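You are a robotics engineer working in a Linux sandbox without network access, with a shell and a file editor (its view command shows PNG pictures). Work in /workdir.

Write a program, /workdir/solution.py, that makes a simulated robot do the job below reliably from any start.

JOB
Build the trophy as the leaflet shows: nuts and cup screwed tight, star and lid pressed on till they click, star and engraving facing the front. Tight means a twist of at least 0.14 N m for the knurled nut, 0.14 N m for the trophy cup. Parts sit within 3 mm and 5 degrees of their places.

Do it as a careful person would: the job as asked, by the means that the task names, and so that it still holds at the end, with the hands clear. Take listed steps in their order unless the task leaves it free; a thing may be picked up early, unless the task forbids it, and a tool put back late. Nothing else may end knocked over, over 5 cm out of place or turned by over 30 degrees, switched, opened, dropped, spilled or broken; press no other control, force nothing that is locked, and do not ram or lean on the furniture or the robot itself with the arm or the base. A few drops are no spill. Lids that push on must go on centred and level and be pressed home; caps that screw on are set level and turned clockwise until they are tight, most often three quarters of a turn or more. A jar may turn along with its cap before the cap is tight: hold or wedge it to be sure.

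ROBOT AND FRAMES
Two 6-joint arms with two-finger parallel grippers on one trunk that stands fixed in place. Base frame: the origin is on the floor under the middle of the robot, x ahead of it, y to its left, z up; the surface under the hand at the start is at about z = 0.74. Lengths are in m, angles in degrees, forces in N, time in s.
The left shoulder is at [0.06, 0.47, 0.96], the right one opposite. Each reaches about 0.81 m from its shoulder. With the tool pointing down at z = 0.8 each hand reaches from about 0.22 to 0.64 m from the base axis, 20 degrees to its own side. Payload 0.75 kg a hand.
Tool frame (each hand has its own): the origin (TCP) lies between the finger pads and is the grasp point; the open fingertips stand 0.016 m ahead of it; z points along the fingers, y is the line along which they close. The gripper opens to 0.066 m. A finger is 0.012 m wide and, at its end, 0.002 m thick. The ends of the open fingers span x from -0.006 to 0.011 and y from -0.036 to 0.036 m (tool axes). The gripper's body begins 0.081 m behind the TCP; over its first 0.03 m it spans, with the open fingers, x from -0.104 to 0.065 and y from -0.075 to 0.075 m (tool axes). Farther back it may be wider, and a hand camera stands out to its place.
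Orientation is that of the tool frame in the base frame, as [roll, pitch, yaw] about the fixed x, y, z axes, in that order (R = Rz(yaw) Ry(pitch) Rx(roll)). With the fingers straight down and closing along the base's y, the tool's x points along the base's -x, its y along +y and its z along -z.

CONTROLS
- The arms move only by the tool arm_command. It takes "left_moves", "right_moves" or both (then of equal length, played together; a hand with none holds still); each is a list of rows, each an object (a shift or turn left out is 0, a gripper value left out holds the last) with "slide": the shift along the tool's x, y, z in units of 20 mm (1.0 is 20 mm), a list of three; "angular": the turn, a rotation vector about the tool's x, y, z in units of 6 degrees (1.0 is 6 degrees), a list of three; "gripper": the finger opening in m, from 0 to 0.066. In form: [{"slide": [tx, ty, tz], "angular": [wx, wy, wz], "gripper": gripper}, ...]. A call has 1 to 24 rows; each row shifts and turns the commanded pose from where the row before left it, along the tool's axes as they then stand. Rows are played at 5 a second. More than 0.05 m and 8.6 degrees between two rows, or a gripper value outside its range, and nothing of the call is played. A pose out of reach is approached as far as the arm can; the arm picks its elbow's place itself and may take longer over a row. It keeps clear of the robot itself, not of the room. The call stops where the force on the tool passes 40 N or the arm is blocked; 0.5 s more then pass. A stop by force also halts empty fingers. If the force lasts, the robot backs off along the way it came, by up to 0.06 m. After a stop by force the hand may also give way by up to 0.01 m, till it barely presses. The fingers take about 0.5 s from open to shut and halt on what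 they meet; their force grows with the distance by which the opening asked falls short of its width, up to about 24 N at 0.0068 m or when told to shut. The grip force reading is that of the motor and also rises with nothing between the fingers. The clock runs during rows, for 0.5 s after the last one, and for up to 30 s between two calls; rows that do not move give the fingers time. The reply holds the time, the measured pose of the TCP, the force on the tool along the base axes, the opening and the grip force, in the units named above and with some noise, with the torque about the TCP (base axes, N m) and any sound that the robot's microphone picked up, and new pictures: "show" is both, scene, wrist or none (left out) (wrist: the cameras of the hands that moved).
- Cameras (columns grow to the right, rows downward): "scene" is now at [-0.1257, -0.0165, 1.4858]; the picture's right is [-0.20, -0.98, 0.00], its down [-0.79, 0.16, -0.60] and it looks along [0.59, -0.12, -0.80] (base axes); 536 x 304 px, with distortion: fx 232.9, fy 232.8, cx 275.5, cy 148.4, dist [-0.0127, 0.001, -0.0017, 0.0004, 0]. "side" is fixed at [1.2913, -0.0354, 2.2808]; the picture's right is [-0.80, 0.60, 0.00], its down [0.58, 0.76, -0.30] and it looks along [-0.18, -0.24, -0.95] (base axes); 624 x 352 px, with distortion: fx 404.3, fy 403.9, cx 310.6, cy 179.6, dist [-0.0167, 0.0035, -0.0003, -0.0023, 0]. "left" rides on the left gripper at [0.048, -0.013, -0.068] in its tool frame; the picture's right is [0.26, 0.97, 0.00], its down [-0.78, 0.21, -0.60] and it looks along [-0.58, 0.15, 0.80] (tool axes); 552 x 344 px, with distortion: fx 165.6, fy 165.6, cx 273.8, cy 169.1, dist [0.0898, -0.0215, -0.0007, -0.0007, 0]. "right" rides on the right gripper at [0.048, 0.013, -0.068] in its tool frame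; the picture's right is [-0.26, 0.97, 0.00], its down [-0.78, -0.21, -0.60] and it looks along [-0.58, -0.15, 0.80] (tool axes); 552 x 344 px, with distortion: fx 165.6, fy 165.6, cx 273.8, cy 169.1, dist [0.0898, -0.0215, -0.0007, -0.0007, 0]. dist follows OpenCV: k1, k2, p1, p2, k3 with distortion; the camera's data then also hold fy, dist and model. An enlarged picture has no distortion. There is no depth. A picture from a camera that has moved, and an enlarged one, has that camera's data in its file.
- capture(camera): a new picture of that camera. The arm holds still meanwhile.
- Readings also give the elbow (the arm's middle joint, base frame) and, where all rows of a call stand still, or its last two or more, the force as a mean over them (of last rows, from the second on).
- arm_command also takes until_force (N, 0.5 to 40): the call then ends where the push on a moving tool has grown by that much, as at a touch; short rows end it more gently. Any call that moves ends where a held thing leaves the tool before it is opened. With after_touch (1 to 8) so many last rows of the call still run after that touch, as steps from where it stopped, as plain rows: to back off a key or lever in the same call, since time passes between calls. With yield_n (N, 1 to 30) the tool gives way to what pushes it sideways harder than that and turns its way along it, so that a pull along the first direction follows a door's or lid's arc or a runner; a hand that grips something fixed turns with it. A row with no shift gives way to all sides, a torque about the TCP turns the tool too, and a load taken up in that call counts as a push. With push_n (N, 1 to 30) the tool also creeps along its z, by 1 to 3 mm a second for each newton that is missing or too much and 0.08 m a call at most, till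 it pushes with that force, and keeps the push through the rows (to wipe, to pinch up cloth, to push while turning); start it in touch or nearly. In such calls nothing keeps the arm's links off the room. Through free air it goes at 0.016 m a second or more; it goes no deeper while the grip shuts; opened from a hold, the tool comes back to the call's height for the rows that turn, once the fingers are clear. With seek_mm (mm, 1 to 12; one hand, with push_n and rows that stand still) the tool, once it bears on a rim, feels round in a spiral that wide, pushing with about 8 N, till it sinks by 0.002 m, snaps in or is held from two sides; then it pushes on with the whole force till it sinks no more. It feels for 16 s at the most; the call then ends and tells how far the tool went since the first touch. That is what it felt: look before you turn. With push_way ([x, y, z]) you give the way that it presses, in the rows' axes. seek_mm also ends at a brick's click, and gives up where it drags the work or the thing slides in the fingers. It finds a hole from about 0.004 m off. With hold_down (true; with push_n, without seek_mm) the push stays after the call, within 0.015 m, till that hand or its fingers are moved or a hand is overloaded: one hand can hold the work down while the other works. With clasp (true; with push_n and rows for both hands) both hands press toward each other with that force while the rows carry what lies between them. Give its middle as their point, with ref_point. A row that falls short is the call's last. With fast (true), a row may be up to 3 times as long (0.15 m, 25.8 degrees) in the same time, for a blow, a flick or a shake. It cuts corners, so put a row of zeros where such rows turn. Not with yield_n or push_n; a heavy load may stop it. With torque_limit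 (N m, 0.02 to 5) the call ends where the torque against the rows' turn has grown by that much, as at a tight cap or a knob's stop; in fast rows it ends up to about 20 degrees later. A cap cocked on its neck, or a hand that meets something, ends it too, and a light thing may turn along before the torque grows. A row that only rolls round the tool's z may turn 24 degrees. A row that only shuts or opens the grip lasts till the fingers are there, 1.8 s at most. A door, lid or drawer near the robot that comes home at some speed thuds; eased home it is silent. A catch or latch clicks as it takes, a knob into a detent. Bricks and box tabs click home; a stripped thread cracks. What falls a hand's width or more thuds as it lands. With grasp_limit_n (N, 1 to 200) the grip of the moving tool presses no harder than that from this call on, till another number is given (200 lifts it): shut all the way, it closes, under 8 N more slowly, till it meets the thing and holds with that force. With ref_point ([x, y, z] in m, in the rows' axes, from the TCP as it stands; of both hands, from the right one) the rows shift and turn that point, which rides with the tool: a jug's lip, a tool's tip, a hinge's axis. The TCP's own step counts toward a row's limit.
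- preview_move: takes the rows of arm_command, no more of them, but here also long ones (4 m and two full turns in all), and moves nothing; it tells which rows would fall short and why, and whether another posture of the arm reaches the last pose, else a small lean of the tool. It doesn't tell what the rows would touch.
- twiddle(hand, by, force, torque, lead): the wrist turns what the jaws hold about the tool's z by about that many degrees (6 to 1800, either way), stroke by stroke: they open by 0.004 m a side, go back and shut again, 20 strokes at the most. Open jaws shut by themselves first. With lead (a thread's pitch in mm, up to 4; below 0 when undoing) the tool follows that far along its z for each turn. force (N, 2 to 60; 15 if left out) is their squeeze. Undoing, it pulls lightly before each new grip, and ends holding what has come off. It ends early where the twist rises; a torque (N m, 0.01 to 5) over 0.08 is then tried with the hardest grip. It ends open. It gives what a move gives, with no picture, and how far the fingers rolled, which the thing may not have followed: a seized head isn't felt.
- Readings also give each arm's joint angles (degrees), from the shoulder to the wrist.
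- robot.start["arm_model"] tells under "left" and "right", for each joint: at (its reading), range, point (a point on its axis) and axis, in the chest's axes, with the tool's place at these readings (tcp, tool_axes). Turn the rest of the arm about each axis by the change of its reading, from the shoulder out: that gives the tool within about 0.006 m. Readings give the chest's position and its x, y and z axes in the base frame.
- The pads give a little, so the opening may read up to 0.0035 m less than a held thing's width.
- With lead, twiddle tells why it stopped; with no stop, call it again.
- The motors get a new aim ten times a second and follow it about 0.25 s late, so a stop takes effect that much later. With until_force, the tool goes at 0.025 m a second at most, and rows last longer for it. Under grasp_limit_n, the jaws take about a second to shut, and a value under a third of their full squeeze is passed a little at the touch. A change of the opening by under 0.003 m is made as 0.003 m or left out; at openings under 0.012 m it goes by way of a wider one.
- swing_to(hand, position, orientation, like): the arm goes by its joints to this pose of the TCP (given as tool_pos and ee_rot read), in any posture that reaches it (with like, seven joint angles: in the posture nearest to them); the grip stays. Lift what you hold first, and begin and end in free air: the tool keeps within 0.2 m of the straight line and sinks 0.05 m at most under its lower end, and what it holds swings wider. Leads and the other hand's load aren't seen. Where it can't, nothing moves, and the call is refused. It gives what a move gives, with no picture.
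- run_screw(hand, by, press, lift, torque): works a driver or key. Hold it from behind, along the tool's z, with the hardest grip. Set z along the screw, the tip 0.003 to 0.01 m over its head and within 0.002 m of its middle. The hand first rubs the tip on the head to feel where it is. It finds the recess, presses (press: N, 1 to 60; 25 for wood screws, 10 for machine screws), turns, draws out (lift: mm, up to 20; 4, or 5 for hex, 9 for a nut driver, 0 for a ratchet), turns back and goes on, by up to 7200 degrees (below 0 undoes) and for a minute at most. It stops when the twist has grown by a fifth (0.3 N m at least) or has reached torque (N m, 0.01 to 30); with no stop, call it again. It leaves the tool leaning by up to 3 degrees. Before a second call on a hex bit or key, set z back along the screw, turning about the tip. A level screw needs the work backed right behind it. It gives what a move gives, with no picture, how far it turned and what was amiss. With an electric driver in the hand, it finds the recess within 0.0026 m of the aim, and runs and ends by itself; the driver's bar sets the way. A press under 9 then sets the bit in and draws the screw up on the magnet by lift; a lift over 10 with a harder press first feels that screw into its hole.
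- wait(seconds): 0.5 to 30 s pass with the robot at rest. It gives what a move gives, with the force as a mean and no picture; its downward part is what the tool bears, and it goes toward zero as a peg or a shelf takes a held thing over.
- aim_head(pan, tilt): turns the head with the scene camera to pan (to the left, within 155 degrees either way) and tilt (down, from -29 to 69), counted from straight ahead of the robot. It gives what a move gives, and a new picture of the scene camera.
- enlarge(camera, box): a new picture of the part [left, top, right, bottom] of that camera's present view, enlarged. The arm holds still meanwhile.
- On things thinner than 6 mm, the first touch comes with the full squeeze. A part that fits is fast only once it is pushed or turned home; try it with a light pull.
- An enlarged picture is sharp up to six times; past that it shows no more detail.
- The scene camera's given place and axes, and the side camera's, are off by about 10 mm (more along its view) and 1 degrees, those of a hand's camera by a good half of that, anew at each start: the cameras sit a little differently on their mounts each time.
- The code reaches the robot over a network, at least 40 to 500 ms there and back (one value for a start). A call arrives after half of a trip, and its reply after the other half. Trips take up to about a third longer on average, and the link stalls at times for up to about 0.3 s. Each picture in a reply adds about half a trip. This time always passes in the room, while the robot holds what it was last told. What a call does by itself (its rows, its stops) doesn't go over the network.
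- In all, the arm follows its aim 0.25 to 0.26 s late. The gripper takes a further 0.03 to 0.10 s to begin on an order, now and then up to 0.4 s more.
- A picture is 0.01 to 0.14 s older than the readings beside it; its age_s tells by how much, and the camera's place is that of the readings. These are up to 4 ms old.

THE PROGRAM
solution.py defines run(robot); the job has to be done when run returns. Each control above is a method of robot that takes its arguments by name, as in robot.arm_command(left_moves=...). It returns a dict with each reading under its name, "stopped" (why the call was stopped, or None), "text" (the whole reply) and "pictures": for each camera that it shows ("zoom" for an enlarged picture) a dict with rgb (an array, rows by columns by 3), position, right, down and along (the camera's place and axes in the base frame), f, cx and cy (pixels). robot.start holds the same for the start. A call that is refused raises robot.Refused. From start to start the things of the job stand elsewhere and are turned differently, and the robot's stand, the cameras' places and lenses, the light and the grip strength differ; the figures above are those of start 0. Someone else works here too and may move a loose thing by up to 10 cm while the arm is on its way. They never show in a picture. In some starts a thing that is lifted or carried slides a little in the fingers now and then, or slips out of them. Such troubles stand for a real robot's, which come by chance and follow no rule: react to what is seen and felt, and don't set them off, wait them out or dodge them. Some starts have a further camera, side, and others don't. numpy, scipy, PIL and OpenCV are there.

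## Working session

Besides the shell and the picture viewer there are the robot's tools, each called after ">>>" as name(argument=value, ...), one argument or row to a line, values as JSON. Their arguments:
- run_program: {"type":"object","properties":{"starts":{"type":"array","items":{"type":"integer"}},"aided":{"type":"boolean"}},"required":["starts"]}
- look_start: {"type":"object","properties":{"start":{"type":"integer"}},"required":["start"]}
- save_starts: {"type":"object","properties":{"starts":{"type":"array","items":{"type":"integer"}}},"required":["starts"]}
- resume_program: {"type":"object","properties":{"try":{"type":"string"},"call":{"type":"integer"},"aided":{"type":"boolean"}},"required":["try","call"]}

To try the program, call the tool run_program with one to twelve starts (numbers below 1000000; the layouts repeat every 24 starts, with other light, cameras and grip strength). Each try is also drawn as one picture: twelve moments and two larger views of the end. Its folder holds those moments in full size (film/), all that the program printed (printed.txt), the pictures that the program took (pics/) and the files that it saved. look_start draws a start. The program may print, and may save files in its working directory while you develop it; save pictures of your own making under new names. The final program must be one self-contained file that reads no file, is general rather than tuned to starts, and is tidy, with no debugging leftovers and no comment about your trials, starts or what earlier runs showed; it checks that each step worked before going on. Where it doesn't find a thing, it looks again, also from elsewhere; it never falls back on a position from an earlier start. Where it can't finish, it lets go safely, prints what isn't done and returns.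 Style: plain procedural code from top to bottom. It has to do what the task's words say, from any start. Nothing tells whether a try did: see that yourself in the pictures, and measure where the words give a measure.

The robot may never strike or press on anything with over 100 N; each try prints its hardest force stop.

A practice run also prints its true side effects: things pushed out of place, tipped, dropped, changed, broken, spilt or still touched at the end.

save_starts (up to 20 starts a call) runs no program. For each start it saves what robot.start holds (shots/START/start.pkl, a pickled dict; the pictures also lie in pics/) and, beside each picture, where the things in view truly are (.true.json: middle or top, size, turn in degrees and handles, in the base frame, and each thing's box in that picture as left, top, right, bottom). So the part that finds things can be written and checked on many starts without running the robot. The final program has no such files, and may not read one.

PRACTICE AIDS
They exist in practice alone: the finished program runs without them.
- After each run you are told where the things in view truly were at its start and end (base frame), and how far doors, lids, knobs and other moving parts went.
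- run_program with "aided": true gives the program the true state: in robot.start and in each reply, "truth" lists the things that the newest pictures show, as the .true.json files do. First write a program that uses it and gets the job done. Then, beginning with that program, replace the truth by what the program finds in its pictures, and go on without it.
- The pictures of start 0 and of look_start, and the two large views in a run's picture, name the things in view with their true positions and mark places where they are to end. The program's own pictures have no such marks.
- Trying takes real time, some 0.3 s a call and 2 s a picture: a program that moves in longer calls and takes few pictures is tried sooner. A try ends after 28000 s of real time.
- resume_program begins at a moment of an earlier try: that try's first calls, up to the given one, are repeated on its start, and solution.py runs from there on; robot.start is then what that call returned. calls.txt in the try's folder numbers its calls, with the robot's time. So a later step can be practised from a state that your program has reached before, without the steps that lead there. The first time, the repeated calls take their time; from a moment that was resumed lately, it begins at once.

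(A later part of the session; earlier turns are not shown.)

>>> run_program(
  starts=[2,14,15,16,17,18,19],
  aided=true,
)

```text
start 2: the program ran to its end; ended at 74 s after 41 calls; force stops 0; side effects: none; picture: runs/028_start2/film.png
truly, at the start (base frame, m): wide column foot middle [0.485, 0.141, 0.758], turned -177.0 degrees; tall column middle [0.564, -0.138, 0.787], turned -19.0 degrees; wide column foot middle [0.653, -0.117, 0.758], turned 136.0 degrees; tall column middle [0.371, 0.02, 0.775], turned 55.0 degrees; upper deck middle [0.64, 0.275, 0.799], turned -90.0 degrees; small riser middle [0.354, -0.313, 0.747], turned 4.0 degrees; short column middle [0.43, -0.186, 0.768], turned 136.0 degrees; flat collar middle [0.437, -0.425, 0.756], turned -36.0 degrees; engraved plate middle [0.545, 0.285, 0.768], turned -90.0 degrees; knurled nut middle [0.443, 0.202, 0.758], turned -22.0 degrees; knurled nut middle [0.45, -0.265, 0.758], turned -90.0 degrees; star ornament middle [0.352, 0.231, 0.749], turned -128.0 degrees; trophy cup middle [0.625, -0.238, 0.776], turned -163.0 degrees; trophy lid middle [0.645, -0.325, 0.771], turned -90.0 degrees; trophy base middle [0.51, -0.015, 0.821], turned -90.0 degrees
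truly, at the end (base frame, m): wide column foot middle [0.485, 0.141, 0.758], turned -177.0 degrees; tall column middle [0.564, -0.138, 0.787], turned -19.0 degrees; wide column foot middle [0.653, -0.117, 0.758], turned 136.0 degrees; tall column middle [0.371, 0.02, 0.775], turned 55.0 degrees; upper deck middle [0.64, 0.275, 0.799], turned -90.0 degrees; small riser middle [0.354, -0.313, 0.747], turned 4.0 degrees; short column middle [0.43, -0.186, 0.768], turned 136.0 degrees; flat collar middle [0.437, -0.425, 0.756], turned -36.0 degrees; engraved plate middle [0.545, 0.285, 0.768], turned -90.0 degrees; knurled nut middle [0.443, 0.202, 0.758], turned -22.0 degrees; knurled nut middle [0.45, -0.265, 0.758], turned -90.0 degrees; star ornament middle [0.352, 0.231, 0.749], turned -128.0 degrees; trophy cup middle [0.625, -0.238, 0.776], turned -163.0 degrees; trophy lid middle [0.645, -0.325, 0.771], turned -90.0 degrees; trophy base middle [0.51, -0.015, 0.821], turned -90.0 degrees; red job board middle [0.655, -0.015, 0.75], turned -90.0 degrees
2    13    40   base_from_head calls 1 t6 base [-145.     0.4] yaw -0.2 (known [-143.3    0.5] 0.2) TRUE []
  13    29    45   travel calls 1 t5 left True left [ 2.7  0.7 -0.5  0.1 -0.1  0.1]
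  14    30    46   set_grip calls 1 t1 66.0 -> 66.1
  16    32    49   set_grip calls 1 t1 28.0 -> 28.0
  17    32    50   measure_mount calls 4 t5 True [ 6.  -0.3 -4.5 -0.1  0.2 -0.2]
  18    34    51   set_grip calls 1 t1 66.0 -> 66.1
  19    34    53    reg sh0.87 n2406 su2 corr [-12.2   7.4  -1.5   2.3   1.3  -1.5] sd [0.1  0.11 0.12] tries 3500 t1.1
  20    34    55    reg sh0.88 n214 su1 corr [-0.4 -0.1  0.1  0.  -0.  -0.1] sd [0.17 0.2  0.28] tries 100 t0.0
  21    39    58   travel calls 1 t3 left True left [ 0.5 -0.  -0.  -0.1  0.2 -0. ]
  22    40    59   set_grip calls 1 t1 66.0 -> 66.1
  23    40    60    reg sh0.82 n219 su2 corr [-0.8 -0.8 -1.4  0.1  0.3 -0.4] sd [0.18 0.16 0.2 ] tries 196 t0.1
  24    45    63   travel calls 1 t3 left True left [-0.2  0.9 -0.3  0.1  0.2 -0.3]
  25    46    65   set_grip calls 1 t2 66.0 -> 66.1
  26    46    66    reg sh0.86 n186 su1 corr [-0.2 -0.2  0.4  0.1  0.   0. ] sd [0.12 0.19 0.18] tries 100 t0.1
  27    52    71   travel calls 1 t5 left True left [ 0.2 -0.7  0.1  0.   0.3  0.1]
  28    56    75   travel calls 1 t4 right True left [-1.7 -0.  -0.7 -0.2 -0.  -0.2]
  29    57    76   set_grip calls 1 t1 66.0 -> 66.1
  31    59    79   set_grip calls 1 t1 28.0 -> 28.0
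  32    59    80   measure_mount calls 4 t5 True [  9.9  -0.2 -14.2  -0.2  -0.3  -0.1]
  33    62    82   set_grip calls 1 t2 66.0 -> 66.1
  34    62    84    reg sh0.84 n2401 su4 corr [-19.5   1.4   2.    2.2  -0.3  -0.3] sd [0.14 0.14 0.15] tries 3500 t0.9
  35    62    86    reg sh0.78 n189 su0 corr [-0.   0.1  0.  -0.1  0.  -0. ] sd [0.15 0.21 0.27] tries 100 t0.0
  36    67    88   travel calls 1 t3 right True left [-0.  -0.4 -0.1  0.2 -0.2  0.1]
  37    68    89   set_grip calls 1 t1 66.0 -> 66.1
  38    68    91    reg sh0.75 n197 su1 corr [ 0.1 -2.4  0.3 -0.3 -0.5 -0.5] sd [0.15 0.15 0.21] tries 212 t0.0
  39    72    94   travel calls 1 t3 right True left [ 0.3 -0.9  0.  -0.  -0.1  0.1]
  40    74    95   set_grip calls 1 t1 66.0 -> 66.1
  41    74    97    reg sh0.77 n206 su1 corr [-0.  -0.6 -0.2 -0.1 -0.1  0. ] sd [0.13 0.19 0.22] tries 100 t0.0
  41    74    97    fit prepare base sh0.86 n4003 su2 moved [-1.3 -0.2 -0.3 -0.   0.  -0.2] at [-144.6    0.2   -0.3] tilt 0.0 t0.4
  41    74    97   prepare calls 39 t96 -> True
  41    74    97 end

start 14: the program ran to its end; ended at 65 s after 41 calls; force stops 0; side effects: none; picture: runs/028_start14/film.png
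truly, at the start (base frame, m): wide column foot middle [0.33, 0.079, 0.746], turned -160.0 degrees; tall column middle [0.632, 0.037, 0.787], turned 151.0 degrees; wide column foot middle [0.554, -0.342, 0.758], turned 28.0 degrees; tall column middle [0.398, -0.014, 0.787], turned -64.0 degrees; upper deck middle [0.64, 0.375, 0.799], turned -90.0 degrees; small riser middle [0.626, -0.312, 0.759], turned 50.0 degrees; short column middle [0.415, -0.304, 0.768], turned 100.0 degrees; flat collar middle [0.542, -0.103, 0.756], turned -125.0 degrees; engraved plate middle [0.545, 0.385, 0.768], turned -90.0 degrees; knurled nut middle [0.459, 0.276, 0.758], turned 26.0 degrees; knurled nut middle [0.45, -0.165, 0.758], turned -90.0 degrees; star ornament middle [0.514, 0.446, 0.761], turned 85.0 degrees; trophy cup middle [0.645, -0.115, 0.785], turned -90.0 degrees; trophy lid middle [0.645, -0.225, 0.771], turned -90.0 degrees; trophy base middle [0.51, 0.085, 0.821], turned -90.0 degrees; red job board middle [0.655, 0.085, 0.75], turned -90.0 degrees
truly, at the end (base frame, m): wide column foot middle [0.33, 0.079, 0.746], turned -160.0 degrees; tall column middle [0.632, 0.037, 0.787], turned 151.0 degrees; wide column foot middle [0.554, -0.342, 0.758], turned 28.0 degrees; tall column middle [0.398, -0.014, 0.787], turned -64.0 degrees; upper deck middle [0.64, 0.375, 0.799], turned -90.0 degrees; small riser middle [0.626, -0.312, 0.759], turned 50.0 degrees; short column middle [0.415, -0.304, 0.768], turned 100.0 degrees; flat collar middle [0.542, -0.103, 0.756], turned -125.0 degrees; engraved plate middle [0.545, 0.385, 0.768], turned -90.0 degrees; knurled nut middle [0.459, 0.276, 0.758], turned 26.0 degrees; knurled nut middle [0.45, -0.165, 0.758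], turned -90.0 degrees; star ornament middle [0.514, 0.446, 0.761], turned 85.0 degrees; trophy cup middle [0.645, -0.115, 0.785], turned -90.0 degrees; trophy lid middle [0.645, -0.225, 0.771], turned -90.0 degrees; trophy base middle [0.51, 0.085, 0.821], turned -90.0 degrees; red job board middle [0.655, 0.085, 0.75], turned -90.0 degrees
] tilt 0.0 t0.0
  12    13    40   base_from_head calls 1 t6 base [-144.6    0. ] yaw 0.2 (known [-143.9    0.3] 0.1) TRUE []
  13    27    44   travel calls 1 t4 left True left [ 0.3  0.3  0.3  0.1  0.  -0. ]
  14    28    45   set_grip calls 1 t1 66.0 -> 66.0
  16    29    46   set_grip calls 1 t1 28.0 -> 27.9
  17    29    48   measure_mount calls 4 t4 True [-0.3 -2.2  9.  -0.4  0.1 -0.4]
  18    30    49   set_grip calls 1 t1 66.0 -> 66.0
  19    30    51    reg sh0.84 n2099 su8 corr [ 4.6  9.2  1.2 -0.7 -0.5 -5. ] sd [0.14 0.17 0.14] tries 3500 t0.9
  20    30    52    reg sh0.82 n229 su0 corr [ 0.1  0.1  0.1 -0.   0.1 -0. ] sd [0.18 0.21 0.24] tries 100 t0.0
  21    35    55   travel calls 1 t2 left True left [ 0.5  0.1 -0.1 -0.  -0.2  0.1]
  22    36    56   set_grip calls 1 t1 66.0 -> 66.0
  23    36    58    reg sh0.81 n210 su3 corr [ 1.2  1.2  1.3 -0.2 -0.9  0.7] sd [0.17 0.17 0.19] tries 176 t0.1
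  24    39    60   travel calls 1 t3 left True left [ 0.3  0.9 -0.8  0.   0.4 -0. ]
  25    40    61   set_grip calls 1 t1 66.0 -> 66.0
  26    40    63    reg sh0.80 n178 su2 corr [ 0.7 -0.5 -0.   0.3 -0.1 -0.1] sd [0.13 0.21 0.22] tries 100 t0.1
  27    45    66   travel calls 1 t4 left True left [-0.1 -0.3 -1.3  0.4  0.1  0.1]
  28    50    71   travel calls 1 t5 right True left [ 0.6 -2.1 -2.6 -0.3  0.2  0. ]
  29    51    73   set_grip calls 1 t1 66.0 -> 66.0
  31    53    75   set_grip calls 1 t1 28.0 -> 27.9
  32    53    76   measure_mount calls 4 t5 True [-13.   -3.4   8.7   0.6   0.   -0.3]
  33    55    78   set_grip calls 1 t2 66.0 -> 66.0
  34    55    80    reg sh0.91 n1996 su1 corr [ 4.2 10.5  0.6  1.6  0.8 -0.5] sd [0.12 0.12 0.13] tries 3500 t0.9
  35    55    82    reg sh0.86 n194 su0 corr [-0.2 -0.   0.2 -0.   0.   0. ] sd [0.15 0.19 0.26] tries 100 t0.0
  36    59    84   travel calls 1 t2 right True left [0.3 0.3 0.8 0.  0.  0. ]
  37    60    85   set_grip calls 1 t1 66.0 -> 66.0
  38    60    87    reg sh0.85 n160 su1 corr [ 0.  -0.9  0.1  0.  -0.1  0. ] sd [0.18 0.15 0.24] tries 151 t0.0
  39    64    90   travel calls 1 t4 right True left [-0.7 -0.2 -0.5 -0.1  0.3  0.1]
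  40    65    92   set_grip calls 1 t2 66.0 -> 66.0
  41    65    93    reg sh0.88 n191 su0 corr [ 0.6 -0.1 -0.2  0.  -0.  -0.1] sd [0.11 0.23 0.19] tries 100 t0.1
  41    65    94    fit prepare base sh0.88 n3930 su2 moved [-0.8 -0.  -0.2 -0.   0.  -0.2] at [-144.7    0.3   -0.2] tilt 0.0 t0.4
  41    65    94   prepare calls 39 t92 -> True
  41    65    94 end

start 15: the program ran to its end; ended at 66 s after 41 calls; force stops 0; side effects: none; picture: runs/028_start15/film.png
truly, at the start (base frame, m): wide column foot middle [0.386, 0.248, 0.757], turned 2.0 degrees; tall column middle [0.641, 0.19, 0.787], turned 72.0 degrees; wide column foot middle [0.608, 0.101, 0.758], turned -89.0 degrees; tall column middle [0.425, -0.278, 0.787], turned -165.0 degrees; upper deck middle [0.64, 0.375, 0.799], turned -90.0 degrees; small riser middle [0.482, -0.215, 0.759], turned -38.0 degrees; short column middle [0.612, -0.04, 0.768], turned 155.0 degrees; flat collar middle [0.387, 0.056, 0.754], turned 159.0 degrees; engraved plate middle [0.545, 0.385, 0.768], turned -90.0 degrees; knurled nut middle [0.457, 0.315, 0.758], turned -135.0 degrees; knurled nut middle [0.45, -0.165, 0.758], turned -90.0 degrees; star ornament middle [0.42, 0.438, 0.761], turned 101.0 degrees; trophy cup middle [0.645, -0.115, 0.785], turned -90.0 degrees; trophy lid middle [0.645, -0.225, 0.771], turned -90.0 degrees; trophy base middle [0.51, 0.085, 0.821], turned -90.0 degrees; red job board middle [0.655, 0.085, 0.75], turned -90.0 degrees
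truly, at the end (base frame, m): wide column foot middle [0.386, 0.248, 0.757], turned 2.0 degrees; tall column middle [0.641, 0.19, 0.787], turned 72.0 degrees; wide column foot middle [0.608, 0.101, 0.758], turned -89.0 degrees; tall column middle [0.425, -0.278, 0.787], turned -165.0 degrees; upper deck middle [0.64, 0.375, 0.799], turned -90.0 degrees; small riser middle [0.482, -0.215, 0.759], turned -38.0 degrees; short column middle [0.612, -0.04, 0.768], turned 155.0 degrees; flat collar middle [0.387, 0.056, 0.754], turned 159.0 degrees; engraved plate middle [0.545, 0.385, 0.768], turned -90.0 degrees; knurled nut middle [0.457, 0.315, 0.758], turned -135.0 degrees; knurled nut middle [0.45, -0.165, 0.758], turned -90.0 degrees; star ornament middle [0.42, 0.438, 0.761], turned 101.0 degrees; trophy cup middle [0.645, -0.115, 0.785], turned -90.0 degrees; trophy lid middle [0.645, -0.225, 0.771], turned -90.0 degrees; trophy base middle [0.51, 0.085, 0.821], turned -90.0 degrees; red job board middle [0.655, 0.085, 0.75], turned -90.0 degrees
 0.0 t0.0
  12    13    40   base_from_head calls 1 t6 base [-145.     0.1] yaw 0.1 (known [-142.9    0.7] 0.3) TRUE []
  13    26    43   travel calls 1 t3 left True left [ 1.   1.4 -1.2  0.1  0.  -0. ]
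  14    27    44   set_grip calls 1 t1 66.0 -> 65.9
  16    29    46   set_grip calls 1 t1 28.0 -> 28.1
  17    29    47   measure_mount calls 4 t4 True [ 2.7 -3.3 -0.8 -0.2  0.5 -0.3]
  18    30    48   set_grip calls 1 t1 66.0 -> 65.9
  19    30    50    reg sh0.77 n2373 su6 corr [  7.  -12.1   4.4  -2.4  -2.   -4.5] sd [0.15 0.19 0.2 ] tries 3500 t0.9
  20    30    52    reg sh0.77 n243 su4 corr [-0.5 -0.1  0.5  0.1  0.  -0.2] sd [0.17 0.22 0.22] tries 100 t0.0
  21    35    54   travel calls 1 t2 left True left [ 0.3 -0.3  1.2 -0.2 -0.  -0.1]
  22    36    56   set_grip calls 1 t1 66.0 -> 65.9
  23    36    57    reg sh0.73 n214 su2 corr [ 0.8  1.9  0.1 -0.1 -0.6  0.4] sd [0.19 0.18 0.21] tries 172 t0.1
  24    40    60   travel calls 1 t3 left True left [ 1.4 -1.2  1.1 -0.3 -0.1 -0.2]
  25    41    61   set_grip calls 1 t1 66.0 -> 65.9
  26    41    62    reg sh0.79 n179 su2 corr [-0.6 -0.4  0.6  0.1  0.2 -0. ] sd [0.14 0.2  0.18] tries 100 t0.1
  27    46    67   travel calls 1 t4 left True left [-3.5 -0.1 -3.1 -0.1  1.   0.3]
  28    51    72   travel calls 1 t5 right True left [ 0.7  1.5  0.6  0.   0.  -0. ]
  29    52    73   set_grip calls 1 t1 66.0 -> 65.9
  31    53    75   set_grip calls 1 t1 28.0 -> 28.1
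  32    53    77   measure_mount calls 4 t5 True [ 2.1 -4.9 -9.3 -0.3  0.   0.4]
  33    55    78   set_grip calls 1 t1 66.0 -> 65.9
  34    55    80    reg sh0.82 n2089 su0 corr [ 4.9 -6.5  2.2 -0.1 -0.1  0. ] sd [0.15 0.18 0.18] tries 3500 t1.0
  35    55    82    reg sh0.76 n187 su1 corr [ 0.1 -0.1 -0.3 -0.1 -0.   0. ] sd [0.16 0.22 0.27] tries 100 t0.0
  36    59    85   travel calls 1 t3 right True left [-2.   0.5 -2.2 -0.2  0.3 -0.2]
  37    60    85   set_grip calls 1 t1 66.0 -> 65.9
  38    60    87    reg sh0.76 n192 su2 corr [-0.6 -1.4 -0.7 -0.1  0.   0.1] sd [0.17 0.14 0.22] tries 152 t0.0
  39    64    90   travel calls 1 t3 right True left [ 0.8 -0.   0.3 -0.1 -0.   0.3]
  40    65    91   set_grip calls 1 t1 66.0 -> 65.9
  41    65    93    reg sh0.79 n210 su1 corr [-0.6  0.1 -0.2  0.  -0.1 -0.1] sd [0.12 0.2  0.2 ] tries 100 t0.0
  41    65    93    fit prepare base sh0.82 n3965 su2 moved [-1.8 -0.4 -0.1  0.  -0.  -0.3] at [-144.7    0.3   -0.1] tilt 0.0 t0.4
  41    65    93   prepare calls 39 t91 -> True
  41    65    93 end

start 16: the program ran to its end; ended at 65 s after 42 calls; force stops 0; side effects: none; picture: runs/028_start16/film.png
truly, at the start (base frame, m): wide column foot middle [0.386, 0.243, 0.756], turned 91.0 degrees; tall column middle [0.642, -0.001, 0.787], turned -54.0 degrees; wide column foot middle [0.275, -0.338, 0.746], turned -131.0 degrees; tall column middle [0.487, -0.441, 0.787], turned -72.0 degrees; upper deck middle [0.64, 0.225, 0.799], turned -90.0 degrees; small riser middle [0.66, -0.453, 0.759], turned -112.0 degrees; short column middle [0.438, -0.46, 0.768], turned 106.0 degrees; flat collar middle [0.385, -0.231, 0.754], turned 170.0 degrees; engraved plate middle [0.545, 0.235, 0.768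], turned -90.0 degrees; knurled nut middle [0.45, 0.185, 0.758], turned -90.0 degrees; knurled nut middle [0.459, -0.33, 0.758], turned 46.0 degrees; star ornament middle [0.464, 0.131, 0.761], turned -168.0 degrees; trophy cup middle [0.645, -0.265, 0.785], turned -90.0 degrees; trophy lid middle [0.645, -0.375, 0.771], turned -90.0 degrees; trophy base middle [0.51, -0.065, 0.821], turned -90.0 degrees; red job board middle [0.655, -0.065, 0.75], turned -90.0 degrees
truly, at the end (base frame, m): wide column foot middle [0.386, 0.243, 0.756], turned 91.0 degrees; tall column middle [0.642, -0.001, 0.787], turned -54.0 degrees; wide column foot middle [0.275, -0.338, 0.746], turned -131.0 degrees; tall column middle [0.487, -0.441, 0.787], turned -72.0 degrees; upper deck middle [0.64, 0.225, 0.799], turned -90.0 degrees; small riser middle [0.66, -0.453, 0.759], turned -112.0 degrees; short column middle [0.438, -0.46, 0.768], turned 106.0 degrees; flat collar middle [0.385, -0.231, 0.754], turned 170.0 degrees; engraved plate middle [0.545, 0.235, 0.768], turned -90.0 degrees; knurled nut middle [0.45, 0.185, 0.758], turned -90.0 degrees; knurled nut middle [0.459, -0.33, 0.758], turned 46.0 degrees; star ornament middle [0.464, 0.131, 0.761], turned -168.0 degrees; trophy cup middle [0.645, -0.265, 0.785], turned -90.0 degrees; trophy lid middle [0.645, -0.375, 0.771], turned -90.0 degrees; trophy base middle [0.51, -0.065, 0.821], turned -90.0 degrees; red job board middle [0.655, -0.065, 0.75], turned -90.0 degrees
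.0 t0.0
  12    12    37   base_from_head calls 1 t7 base [-145.3    0.4] yaw -0.0 (known [-143.1    0.2] -0.1) TRUE []
  13    27    41   travel calls 1 t4 left True left [ 0.7 -1.4  0.1  0.2 -0.1  0.1]
  14    28    42   set_grip calls 1 t1 66.0 -> 65.9
  16    29    44   set_grip calls 1 t1 28.0 -> 28.2
  17    29    45   measure_mount calls 4 t4 True [ 3.5 -5.5 -0.6  0.2  0.1 -0.4]
  18    30    47   set_grip calls 1 t1 66.0 -> 65.9
  19    30    48    reg sh0.89 n1914 su3 corr [ 7.3 19.4 -2.   2.5 -1.6 -0.4] sd [0.13 0.14 0.14] tries 3500 t1.0
  20    30    50    reg sh0.88 n224 su4 corr [-0.2 -0.7 -0.6  0.1 -0.1  0. ] sd [0.16 0.2  0.2 ] tries 100 t0.0
  21    35    52   travel calls 1 t2 left True left [ 0.1 -0.2  0.4  0.1  0.1  0.2]
  22    35    53   set_grip calls 1 t1 66.0 -> 65.9
  23    35    54    reg sh0.82 n223 su3 corr [-0.1 -1.2 -1.1  0.3  0.8 -0.5] sd [0.17 0.16 0.19] tries 158 t0.0
  24    39    57   travel calls 1 t3 left True left [ 0.3  0.2  1.4 -0.1 -0.1 -0. ]
  25    40    58   set_grip calls 1 t1 66.0 -> 65.9
  26    40    59    reg sh0.88 n193 su2 corr [-0.1  0.6 -0.8  0.2 -0.2  0. ] sd [0.11 0.18 0.17] tries 100 t0.1
  28    47    65   travel calls 2 t6 left True left [ 1.6 -0.5  0.1 -0.1  0.  -0.2]
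  29    51    69   travel calls 1 t4 right True left [ 0.3 -1.3 -1.9 -0.2  0.1  0.1]
  30    52    70   set_grip calls 1 t1 66.0 -> 65.9
  32    53    72   set_grip calls 1 t1 28.0 -> 28.2
  33    53    73   measure_mount calls 4 t4 True [ -0.9   7.4 -10.9  -0.1   0.4  -0.7]
  34    55    75   set_grip calls 1 t2 66.0 -> 65.9
  35    55    76    reg sh0.83 n1505 su4 corr [ 8.4 15.5  1.1  0.5  1.2  0.5] sd [0.17 0.19 0.24] tries 3500 t0.8
  36    55    78    reg sh0.75 n205 su2 corr [ 0.   0.1 -0.2 -0.1  0.   0.1] sd [0.15 0.25 0.29] tries 100 t0.0
  37    59    80   travel calls 1 t2 right True left [-0.7  0.8  0.5  0.1  0.1 -0.1]
  38    60    82   set_grip calls 1 t1 66.0 -> 65.9
  39    60    83    reg sh0.73 n174 su1 corr [-1.   0.4 -0.9  0.1  0.4  0.3] sd [0.19 0.16 0.24] tries 202 t0.0
  40    64    86   travel calls 1 t3 right True left [-0.9 -1.  -0.5 -0.3  0.1  0.3]
  41    65    86   set_grip calls 1 t1 66.0 -> 65.9
  42    65    88    reg sh0.78 n230 su1 corr [-0.6  0.3 -0.5 -0.  -0.1 -0.1] sd [0.12 0.21 0.19] tries 100 t0.0
  42    65    88    fit prepare base sh0.87 n3594 su2 moved [-1.6  0.1 -0.2  0.   0.   0.1] at [-144.7    0.3   -0.2] tilt 0.0 t0.4
  42    65    88   prepare calls 40 t87 -> True
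  42    65    88 end

start 17: the program ran to its end; ended at 78 s after 41 calls; force stops 0; side effects: none; picture: runs/028_start17/film.png
truly, at the start (base frame, m): wide column foot middle [0.666, 0.191, 0.758], turned 102.0 degrees; tall column middle [0.461, 0.215, 0.787], turned 118.0 degrees; wide column foot middle [0.386, -0.139, 0.757], turned -135.0 degrees; tall column middle [0.535, -0.319, 0.787], turned -92.0 degrees; upper deck middle [0.64, 0.375, 0.799], turned -90.0 degrees; small riser middle [0.363, -0.05, 0.747], turned 35.0 degrees; short column middle [0.466, -0.313, 0.768], turned 147.0 degrees; flat collar middle [0.391, -0.306, 0.756], turned -21.0 degrees; engraved plate middle [0.545, 0.385, 0.768], turned -90.0 degrees; knurled nut middle [0.452, 0.295, 0.758], turned -141.0 degrees; knurled nut middle [0.45, -0.165, 0.758], turned -90.0 degrees; star ornament middle [0.384, 0.384, 0.756], turned -51.0 degrees; trophy cup middle [0.653, -0.11, 0.776], turned -19.0 degrees; trophy lid middle [0.636, -0.193, 0.771], turned -39.0 degrees; trophy base middle [0.51, 0.085, 0.821], turned -90.0 degrees; red job board middle [0.655, 0.085, 0.75], turned -90.0 degrees
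truly, at the end (base frame, m): wide column foot middle [0.666, 0.191, 0.758], turned 102.0 degrees; tall column middle [0.461, 0.215, 0.787], turned 118.0 degrees; wide column foot middle [0.386, -0.139, 0.757], turned -135.0 degrees; tall column middle [0.535, -0.319, 0.787], turned -92.0 degrees; upper deck middle [0.64, 0.375, 0.799], turned -90.0 degrees; small riser middle [0.363, -0.05, 0.747], turned 35.0 degrees; short column middle [0.466, -0.313, 0.768], turned 147.0 degrees; flat collar middle [0.391, -0.306, 0.756], turned -21.0 degrees; engraved plate middle [0.545, 0.385, 0.768], turned -90.0 degrees; knurled nut middle [0.452, 0.295, 0.758], turned -141.0 degrees; knurled nut middle [0.45, -0.165, 0.758], turned -90.0 degrees; star ornament middle [0.384, 0.384, 0.756], turned -51.0 degrees; trophy cup middle [0.653, -0.11, 0.776], turned -19.0 degrees; trophy lid middle [0.636, -0.193, 0.771], turned -39.0 degrees; trophy base middle [0.51, 0.085, 0.821], turned -90.0 degrees; red job board middle [0.655, 0.085, 0.75], turned -90.0 degrees
] tilt 0.0 t0.1
  12    14    42   base_from_head calls 1 t8 base [-144.8    0.1] yaw 0.1 (known [-143.3    0.6] 0.3) TRUE []
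  13    32    45   travel calls 1 t3 left True left [ 0.1  0.3 -0.6  0.1  0.  -0.1]
  14    33    46   set_grip calls 1 t1 66.0 -> 65.9
  16    35    49   set_grip calls 1 t1 28.0 -> 27.9
  17    35    50   measure_mount calls 4 t5 True [-7.  -1.7 -0.2  0.5 -0.2 -0.7]
  18    37    52   set_grip calls 1 t1 66.0 -> 65.9
  19    37    54    reg sh0.83 n2043 su5 corr [13.9 -4.6 -1.4  1.6  0.5 -3. ] sd [0.13 0.15 0.16] tries 3500 t0.9
  20    37    56    reg sh0.81 n191 su3 corr [-0.7 -0.1  0.   0.   0.  -0.1] sd [0.2  0.22 0.28] tries 100 t0.1
  21    42    59   travel calls 1 t3 left True left [ 0.  -0.5  0.8 -0.2 -0.1 -0.1]
  22    43    59   set_grip calls 1 t1 66.0 -> 65.9
  23    43    61    reg sh0.81 n219 su1 corr [-0.  -1.6 -0.4 -0.2  0.1 -0.2] sd [0.21 0.17 0.21] tries 204 t0.0
  24    48    64   travel calls 1 t3 left True left [ 0.5 -0.2 -0.8  0.1  0.1  0. ]
  25    49    66   set_grip calls 1 t2 66.0 -> 65.9
  26    49    67    reg sh0.80 n174 su0 corr [-0.2  0.2  0.1  0.1 -0.1  0. ] sd [0.12 0.23 0.19] tries 100 t0.0
  27    54    71   travel calls 1 t4 left True left [-0.1 -0.2 -1.6  0.   0.4  0.2]
  28    59    76   travel calls 1 t5 right True left [-0.3 -0.3 -1.7 -0.3  0.2 -0.1]
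  29    60    78   set_grip calls 1 t2 66.0 -> 65.9
  31    63    80   set_grip calls 1 t2 28.0 -> 27.9
  32    63    82   measure_mount calls 4 t6 True [-3.1  1.8 -1.2  0.4 -0.2  0. ]
  33    65    83   set_grip calls 1 t1 66.0 -> 65.9
  34    65    86    reg sh0.88 n1627 su7 corr [10.2 -8.7  1.6  1.1  1.5  2.7] sd [0.14 0.15 0.19] tries 3500 t0.9
  35    65    88    reg sh0.80 n208 su1 corr [-0.4 -0.1 -0.3 -0.1 -0.1  0.1] sd [0.14 0.21 0.27] tries 100 t0.0
  36    70    91   travel calls 1 t3 right True left [ 0.3  0.8  0.3 -0.   0.3 -0.1]
  37    71    93   set_grip calls 1 t2 66.0 -> 65.9
  38    71    94    reg sh0.81 n172 su1 corr [ 0.8 -0.4  0.5  0.4 -0.2 -0.2] sd [0.17 0.16 0.22] tries 131 t0.0
  39    76    97   travel calls 1 t3 right True left [ 1.   0.1 -0.1 -0.  -0.   0.1]
  40    77    99   set_grip calls 1 t2 66.0 -> 65.9
  41    77   100    reg sh0.85 n220 su1 corr [ 0.  -0.3 -0.5  0.1  0.   0. ] sd [0.11 0.21 0.19] tries 100 t0.0
  41    77   101    fit prepare base sh0.89 n3768 su4 moved [-1.3 -0.3 -0.3  0.   0.  -0.3] at [-144.7    0.3   -0.3] tilt 0.0 t0.4
  41    77   101   prepare calls 39 t99 -> True
  41    77   101 end

start 18: the program ran to its end; ended at 64 s after 41 calls; force stops 0; side effects: none; picture: runs/028_start18/film.png
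truly, at the start (base frame, m): wide column foot middle [0.397, 0.054, 0.758], turned 77.0 degrees; tall column middle [0.51, -0.139, 0.787], turned -73.0 degrees; wide column foot middle [0.308, 0.113, 0.746], turned -30.0 degrees; tall column middle [0.328, -0.193, 0.756], turned -89.0 degrees; upper deck middle [0.64, 0.275, 0.799], turned -90.0 degrees; small riser middle [0.584, -0.421, 0.759], turned 50.0 degrees; short column middle [0.582, -0.273, 0.768], turned -1.0 degrees; flat collar middle [0.421, -0.398, 0.756], turned -130.0 degrees; engraved plate middle [0.545, 0.285, 0.768], turned -90.0 degrees; knurled nut middle [0.451, 0.164, 0.758], turned -102.0 degrees; knurled nut middle [0.45, -0.265, 0.758], turned -90.0 degrees; star ornament middle [0.358, 0.273, 0.754], turned -87.0 degrees; trophy cup middle [0.644, -0.207, 0.776], turned -46.0 degrees; trophy lid middle [0.652, -0.342, 0.771], turned -133.0 degrees; trophy base middle [0.51, -0.015, 0.821], turned -90.0 degrees; red job board middle [0.655, -0.015, 0.75], turned -90.0 degrees
truly, at the end (base frame, m): wide column foot middle [0.397, 0.054, 0.758], turned 77.0 degrees; tall column middle [0.51, -0.139, 0.787], turned -73.0 degrees; wide column foot middle [0.308, 0.113, 0.746], turned -30.0 degrees; tall column middle [0.328, -0.193, 0.756], turned -89.0 degrees; upper deck middle [0.64, 0.275, 0.799], turned -90.0 degrees; small riser middle [0.584, -0.421, 0.759], turned 50.0 degrees; short column middle [0.582, -0.273, 0.768], turned -1.0 degrees; flat collar middle [0.421, -0.398, 0.756], turned -130.0 degrees; engraved plate middle [0.545, 0.285, 0.768], turned -90.0 degrees; knurled nut middle [0.451, 0.164, 0.758], turned -102.0 degrees; knurled nut middle [0.45, -0.265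, 0.758], turned -90.0 degrees; star ornament middle [0.358, 0.273, 0.754], turned -87.0 degrees; trophy cup middle [0.644, -0.207, 0.776], turned -46.0 degrees; trophy lid middle [0.652, -0.342, 0.771], turned -133.0 degrees; trophy base middle [0.51, -0.015, 0.821], turned -90.0 degrees; red job board middle [0.655, -0.015, 0.75], turned -90.0 degrees
0.0 t0.1
  12    12    34   base_from_head calls 1 t7 base [-145.2    0.4] yaw -0.1 (known [-143.3    0.6] 0.2) TRUE []
  13    27    38   travel calls 1 t4 left True left [-0.2  0.1 -2.4  0.2 -0.   0.3]
  14    28    39   set_grip calls 1 t1 66.0 -> 66.0
  16    29    42   set_grip calls 1 t1 28.0 -> 27.9
  17    29    43   measure_mount calls 4 t4 True [-4.8 -0.5  6.3 -0.6 -0.1  0.7]
  18    31    44   set_grip calls 1 t1 66.0 -> 66.0
  19    31    46    reg sh0.87 n1746 su3 corr [ -8.6 -12.8   3.5  -3.3  -0.2   1.3] sd [0.14 0.14 0.14] tries 3500 t0.8
  20    31    48    reg sh0.87 n245 su1 corr [ 0.  -0.5 -0.3  0.   0.  -0. ] sd [0.16 0.2  0.23] tries 100 t0.0
  21    35    50   travel calls 1 t2 left True left [ 1.2 -0.7  0.8 -0.  -0.1  0. ]
  22    36    52   set_grip calls 1 t1 66.0 -> 66.0
  23    36    53    reg sh0.86 n219 su3 corr [-0.8  0.7 -1.3  0.3 -0.2 -0. ] sd [0.18 0.15 0.2 ] tries 182 t0.0
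  24    40    56   travel calls 1 t3 left True left [ 0.5  0.6 -0.8  0.1  0.   0.3]
  25    41    57   set_grip calls 1 t1 66.0 -> 66.0
  26    41    58    reg sh0.84 n184 su1 corr [-0.3 -0.1  0.2  0.1  0.   0.1] sd [0.12 0.21 0.18] tries 100 t0.0
  27    46    63   travel calls 1 t5 left True left [ 0.8 -0.5  0.5  0.1 -0.3  0. ]
  28    50    68   travel calls 1 t5 right True left [ 1.1 -1.2 -0.1 -0.1  0.  -0.2]
  29    51    68   set_grip calls 1 t1 66.0 -> 66.0
  31    53    71   set_grip calls 1 t1 28.0 -> 27.9
  32    53    72   measure_mount calls 4 t4 True [-5.5 -2.4 -0.1 -0.2 -0.   0.1]
  33    54    73   set_grip calls 1 t1 66.0 -> 66.0
  34    54    75    reg sh0.89 n2083 su6 corr [-4.6 -9.6  0.4  1.7  2.4  1.2] sd [0.12 0.13 0.12] tries 3500 t0.9
  35    54    77    reg sh0.79 n202 su0 corr [-0.  -0.2  0.  -0.   0.   0. ] sd [0.15 0.19 0.27] tries 100 t0.0
  36    58    79   travel calls 1 t3 right True left [ 0.   0.3  0.3  0.  -0.   0. ]
  37    59    81   set_grip calls 1 t1 66.0 -> 66.0
  38    59    81    reg sh0.81 n187 su3 corr [ 1.1 -1.2  0.5  0.5 -0.7 -0.3] sd [0.16 0.15 0.21] tries 170 t0.0
  39    63    84   travel calls 1 t3 right True left [ 0.3  0.1 -0.2 -0.2  0.   0.3]
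  40    63    85   set_grip calls 1 t1 66.0 -> 66.0
  41    63    87    reg sh0.80 n197 su0 corr [ 0.3  0.3 -0.1 -0.   0.  -0.1] sd [0.12 0.22 0.2 ] tries 100 t0.0
  41    63    87    fit prepare base sh0.89 n3915 su4 moved [-1.3 -0.3 -0.4  0.   0.  -0.2] at [-144.6    0.3   -0.4] tilt 0.0 t0.4
  41    63    87   prepare calls 39 t86 -> True
  41    63    87 end

start 19: the program ran to its end; ended at 64 s after 41 calls; force stops 0; side effects: none; picture: runs/028_start19/film.png
truly, at the start (base frame, m): wide column foot middle [0.384, 0.151, 0.756], turned 103.0 degrees; tall column middle [0.404, 0.24, 0.787], turned -78.0 degrees; wide column foot middle [0.492, -0.422, 0.758], turned 24.0 degrees; tall column middle [0.399, -0.083, 0.787], turned 53.0 degrees; upper deck middle [0.64, 0.275, 0.799], turned -90.0 degrees; small riser middle [0.627, -0.398, 0.759], turned 116.0 degrees; short column middle [0.495, -0.268, 0.768], turned -74.0 degrees; flat collar middle [0.305, -0.306, 0.744], turned 90.0 degrees; engraved plate middle [0.545, 0.285, 0.768], turned -90.0 degrees; knurled nut middle [0.45, 0.235, 0.758], turned -90.0 degrees; knurled nut middle [0.45, -0.265, 0.758], turned -90.0 degrees; star ornament middle [0.604, 0.03, 0.761], turned -161.0 degrees; trophy cup middle [0.65, -0.204, 0.776], turned 178.0 degrees; trophy lid middle [0.643, -0.296, 0.771], turned 32.0 degrees; trophy base middle [0.51, -0.015, 0.821], turned -90.0 degrees
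truly, at the end (base frame, m): wide column foot middle [0.384, 0.151, 0.756], turned 103.0 degrees; tall column middle [0.404, 0.24, 0.787], turned -78.0 degrees; wide column foot middle [0.492, -0.422, 0.758], turned 24.0 degrees; tall column middle [0.399, -0.083, 0.787], turned 53.0 degrees; upper deck middle [0.64, 0.275, 0.799], turned -90.0 degrees; small riser middle [0.627, -0.398, 0.759], turned 116.0 degrees; short column middle [0.495, -0.268, 0.768], turned -74.0 degrees; flat collar middle [0.305, -0.306, 0.744], turned 90.0 degrees; engraved plate middle [0.545, 0.285, 0.768], turned -90.0 degrees; knurled nut middle [0.45, 0.235, 0.758], turned -90.0 degrees; knurled nut middle [0.45, -0.265, 0.758], turned -90.0 degrees; star ornament middle [0.604, 0.03, 0.761], turned -161.0 degrees; trophy cup middle [0.65, -0.204, 0.776], turned 178.0 degrees; trophy lid middle [0.643, -0.296, 0.771], turned 32.0 degrees; trophy base middle [0.51, -0.015, 0.821], turned -90.0 degrees; red job board middle [0.655, -0.015, 0.75], turned -90.0 degrees
0.0
  12    12    34   base_from_head calls 1 t7 base [-145.     0.4] yaw 0.0 (known [-143.5    0.5] 0.2) TRUE []
  13    27    38   travel calls 1 t4 left True left [ 2.2  0.6 -1.8  0.3  0.2  0. ]
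  14    28    38   set_grip calls 1 t1 66.0 -> 66.0
  16    29    40   set_grip calls 1 t1 28.0 -> 28.1
  17    29    41   measure_mount calls 4 t4 True [-9.6  4.   8.7 -0.4 -0.  -0.4]
  18    31    43   set_grip calls 1 t1 66.0 -> 66.0
  19    31    45    reg sh0.86 n2365 su3 corr [-17.6   3.8  -1.3  -1.2   0.5  -0.1] sd [0.1  0.11 0.13] tries 3500 t0.9
  20    31    46    reg sh0.86 n242 su1 corr [-0.3 -0.2  0.1  0.   0.  -0. ] sd [0.16 0.17 0.25] tries 100 t0.0
  21    35    49   travel calls 1 t3 left True left [-0.1 -1.5  0.5 -0.2 -0.1 -0.1]
  22    36    51   set_grip calls 1 t2 66.0 -> 66.0
  23    36    52    reg sh0.85 n220 su3 corr [ 1.5  2.5  1.5  0.  -1.   0.6] sd [0.17 0.16 0.2 ] tries 189 t0.0
  24    40    55   travel calls 1 t3 left True left [-0.3  1.1 -0.1  0.4  0.2 -0.1]
  25    40    56   set_grip calls 1 t1 66.0 -> 66.0
  26    40    57    reg sh0.84 n179 su1 corr [ 0.3 -0.6  0.   0.2 -0.1  0.1] sd [0.13 0.22 0.19] tries 100 t0.0
  27    46    61   travel calls 1 t4 left True left [ 0.9 -0.1 -0.5  0.3 -0.1  0. ]
  28    50    66   travel calls 1 t5 right True left [ 0.4  0.1 -0.7  0.1 -0.2 -0. ]
  29    51    67   set_grip calls 1 t1 66.0 -> 66.0
  31    52    69   set_grip calls 1 t1 28.0 -> 28.1
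  32    52    70   measure_mount calls 4 t4 True [ 2.5  4.7  1.1 -0.5 -0.  -0.1]
  33    55    72   set_grip calls 1 t2 66.0 -> 66.0
  34    55    74    reg sh0.81 n1986 su1 corr [-13.2   1.3   0.   -0.5   0.4   2.2] sd [0.15 0.18 0.17] tries 3500 t0.8
  35    55    75    reg sh0.78 n199 su0 corr [-0.   0.   0.2 -0.1  0.   0. ] sd [0.15 0.21 0.28] tries 100 t0.0
  36    59    78   travel calls 1 t3 right True left [ 0.3 -0.4  1.  -0.1  0.1  0. ]
  37    60    80   set_grip calls 1 t1 66.0 -> 66.0
  38    60    80    reg sh0.78 n179 su1 corr [-1.  -0.9 -0.7 -0.1  0.1 -0. ] sd [0.17 0.16 0.24] tries 202 t0.0
  39    63    83   travel calls 1 t3 right True left [ 0.2  0.1 -0.2 -0.1  0.3 -0. ]
  40    64    84   set_grip calls 1 t1 66.0 -> 66.0
  41    64    85    reg sh0.81 n232 su0 corr [ 0.6 -0.  -0.2 -0.   0.   0. ] sd [0.11 0.18 0.18] tries 100 t0.0
  41    64    86    fit prepare base sh0.86 n3951 su2 moved [-1.1 -0.2 -0.2  0.   0.  -0.2] at [-144.6    0.3   -0.2] tilt 0.0 t0.4
  41    64    86   prepare calls 39 t84 -> True
  41    64    86 end
```

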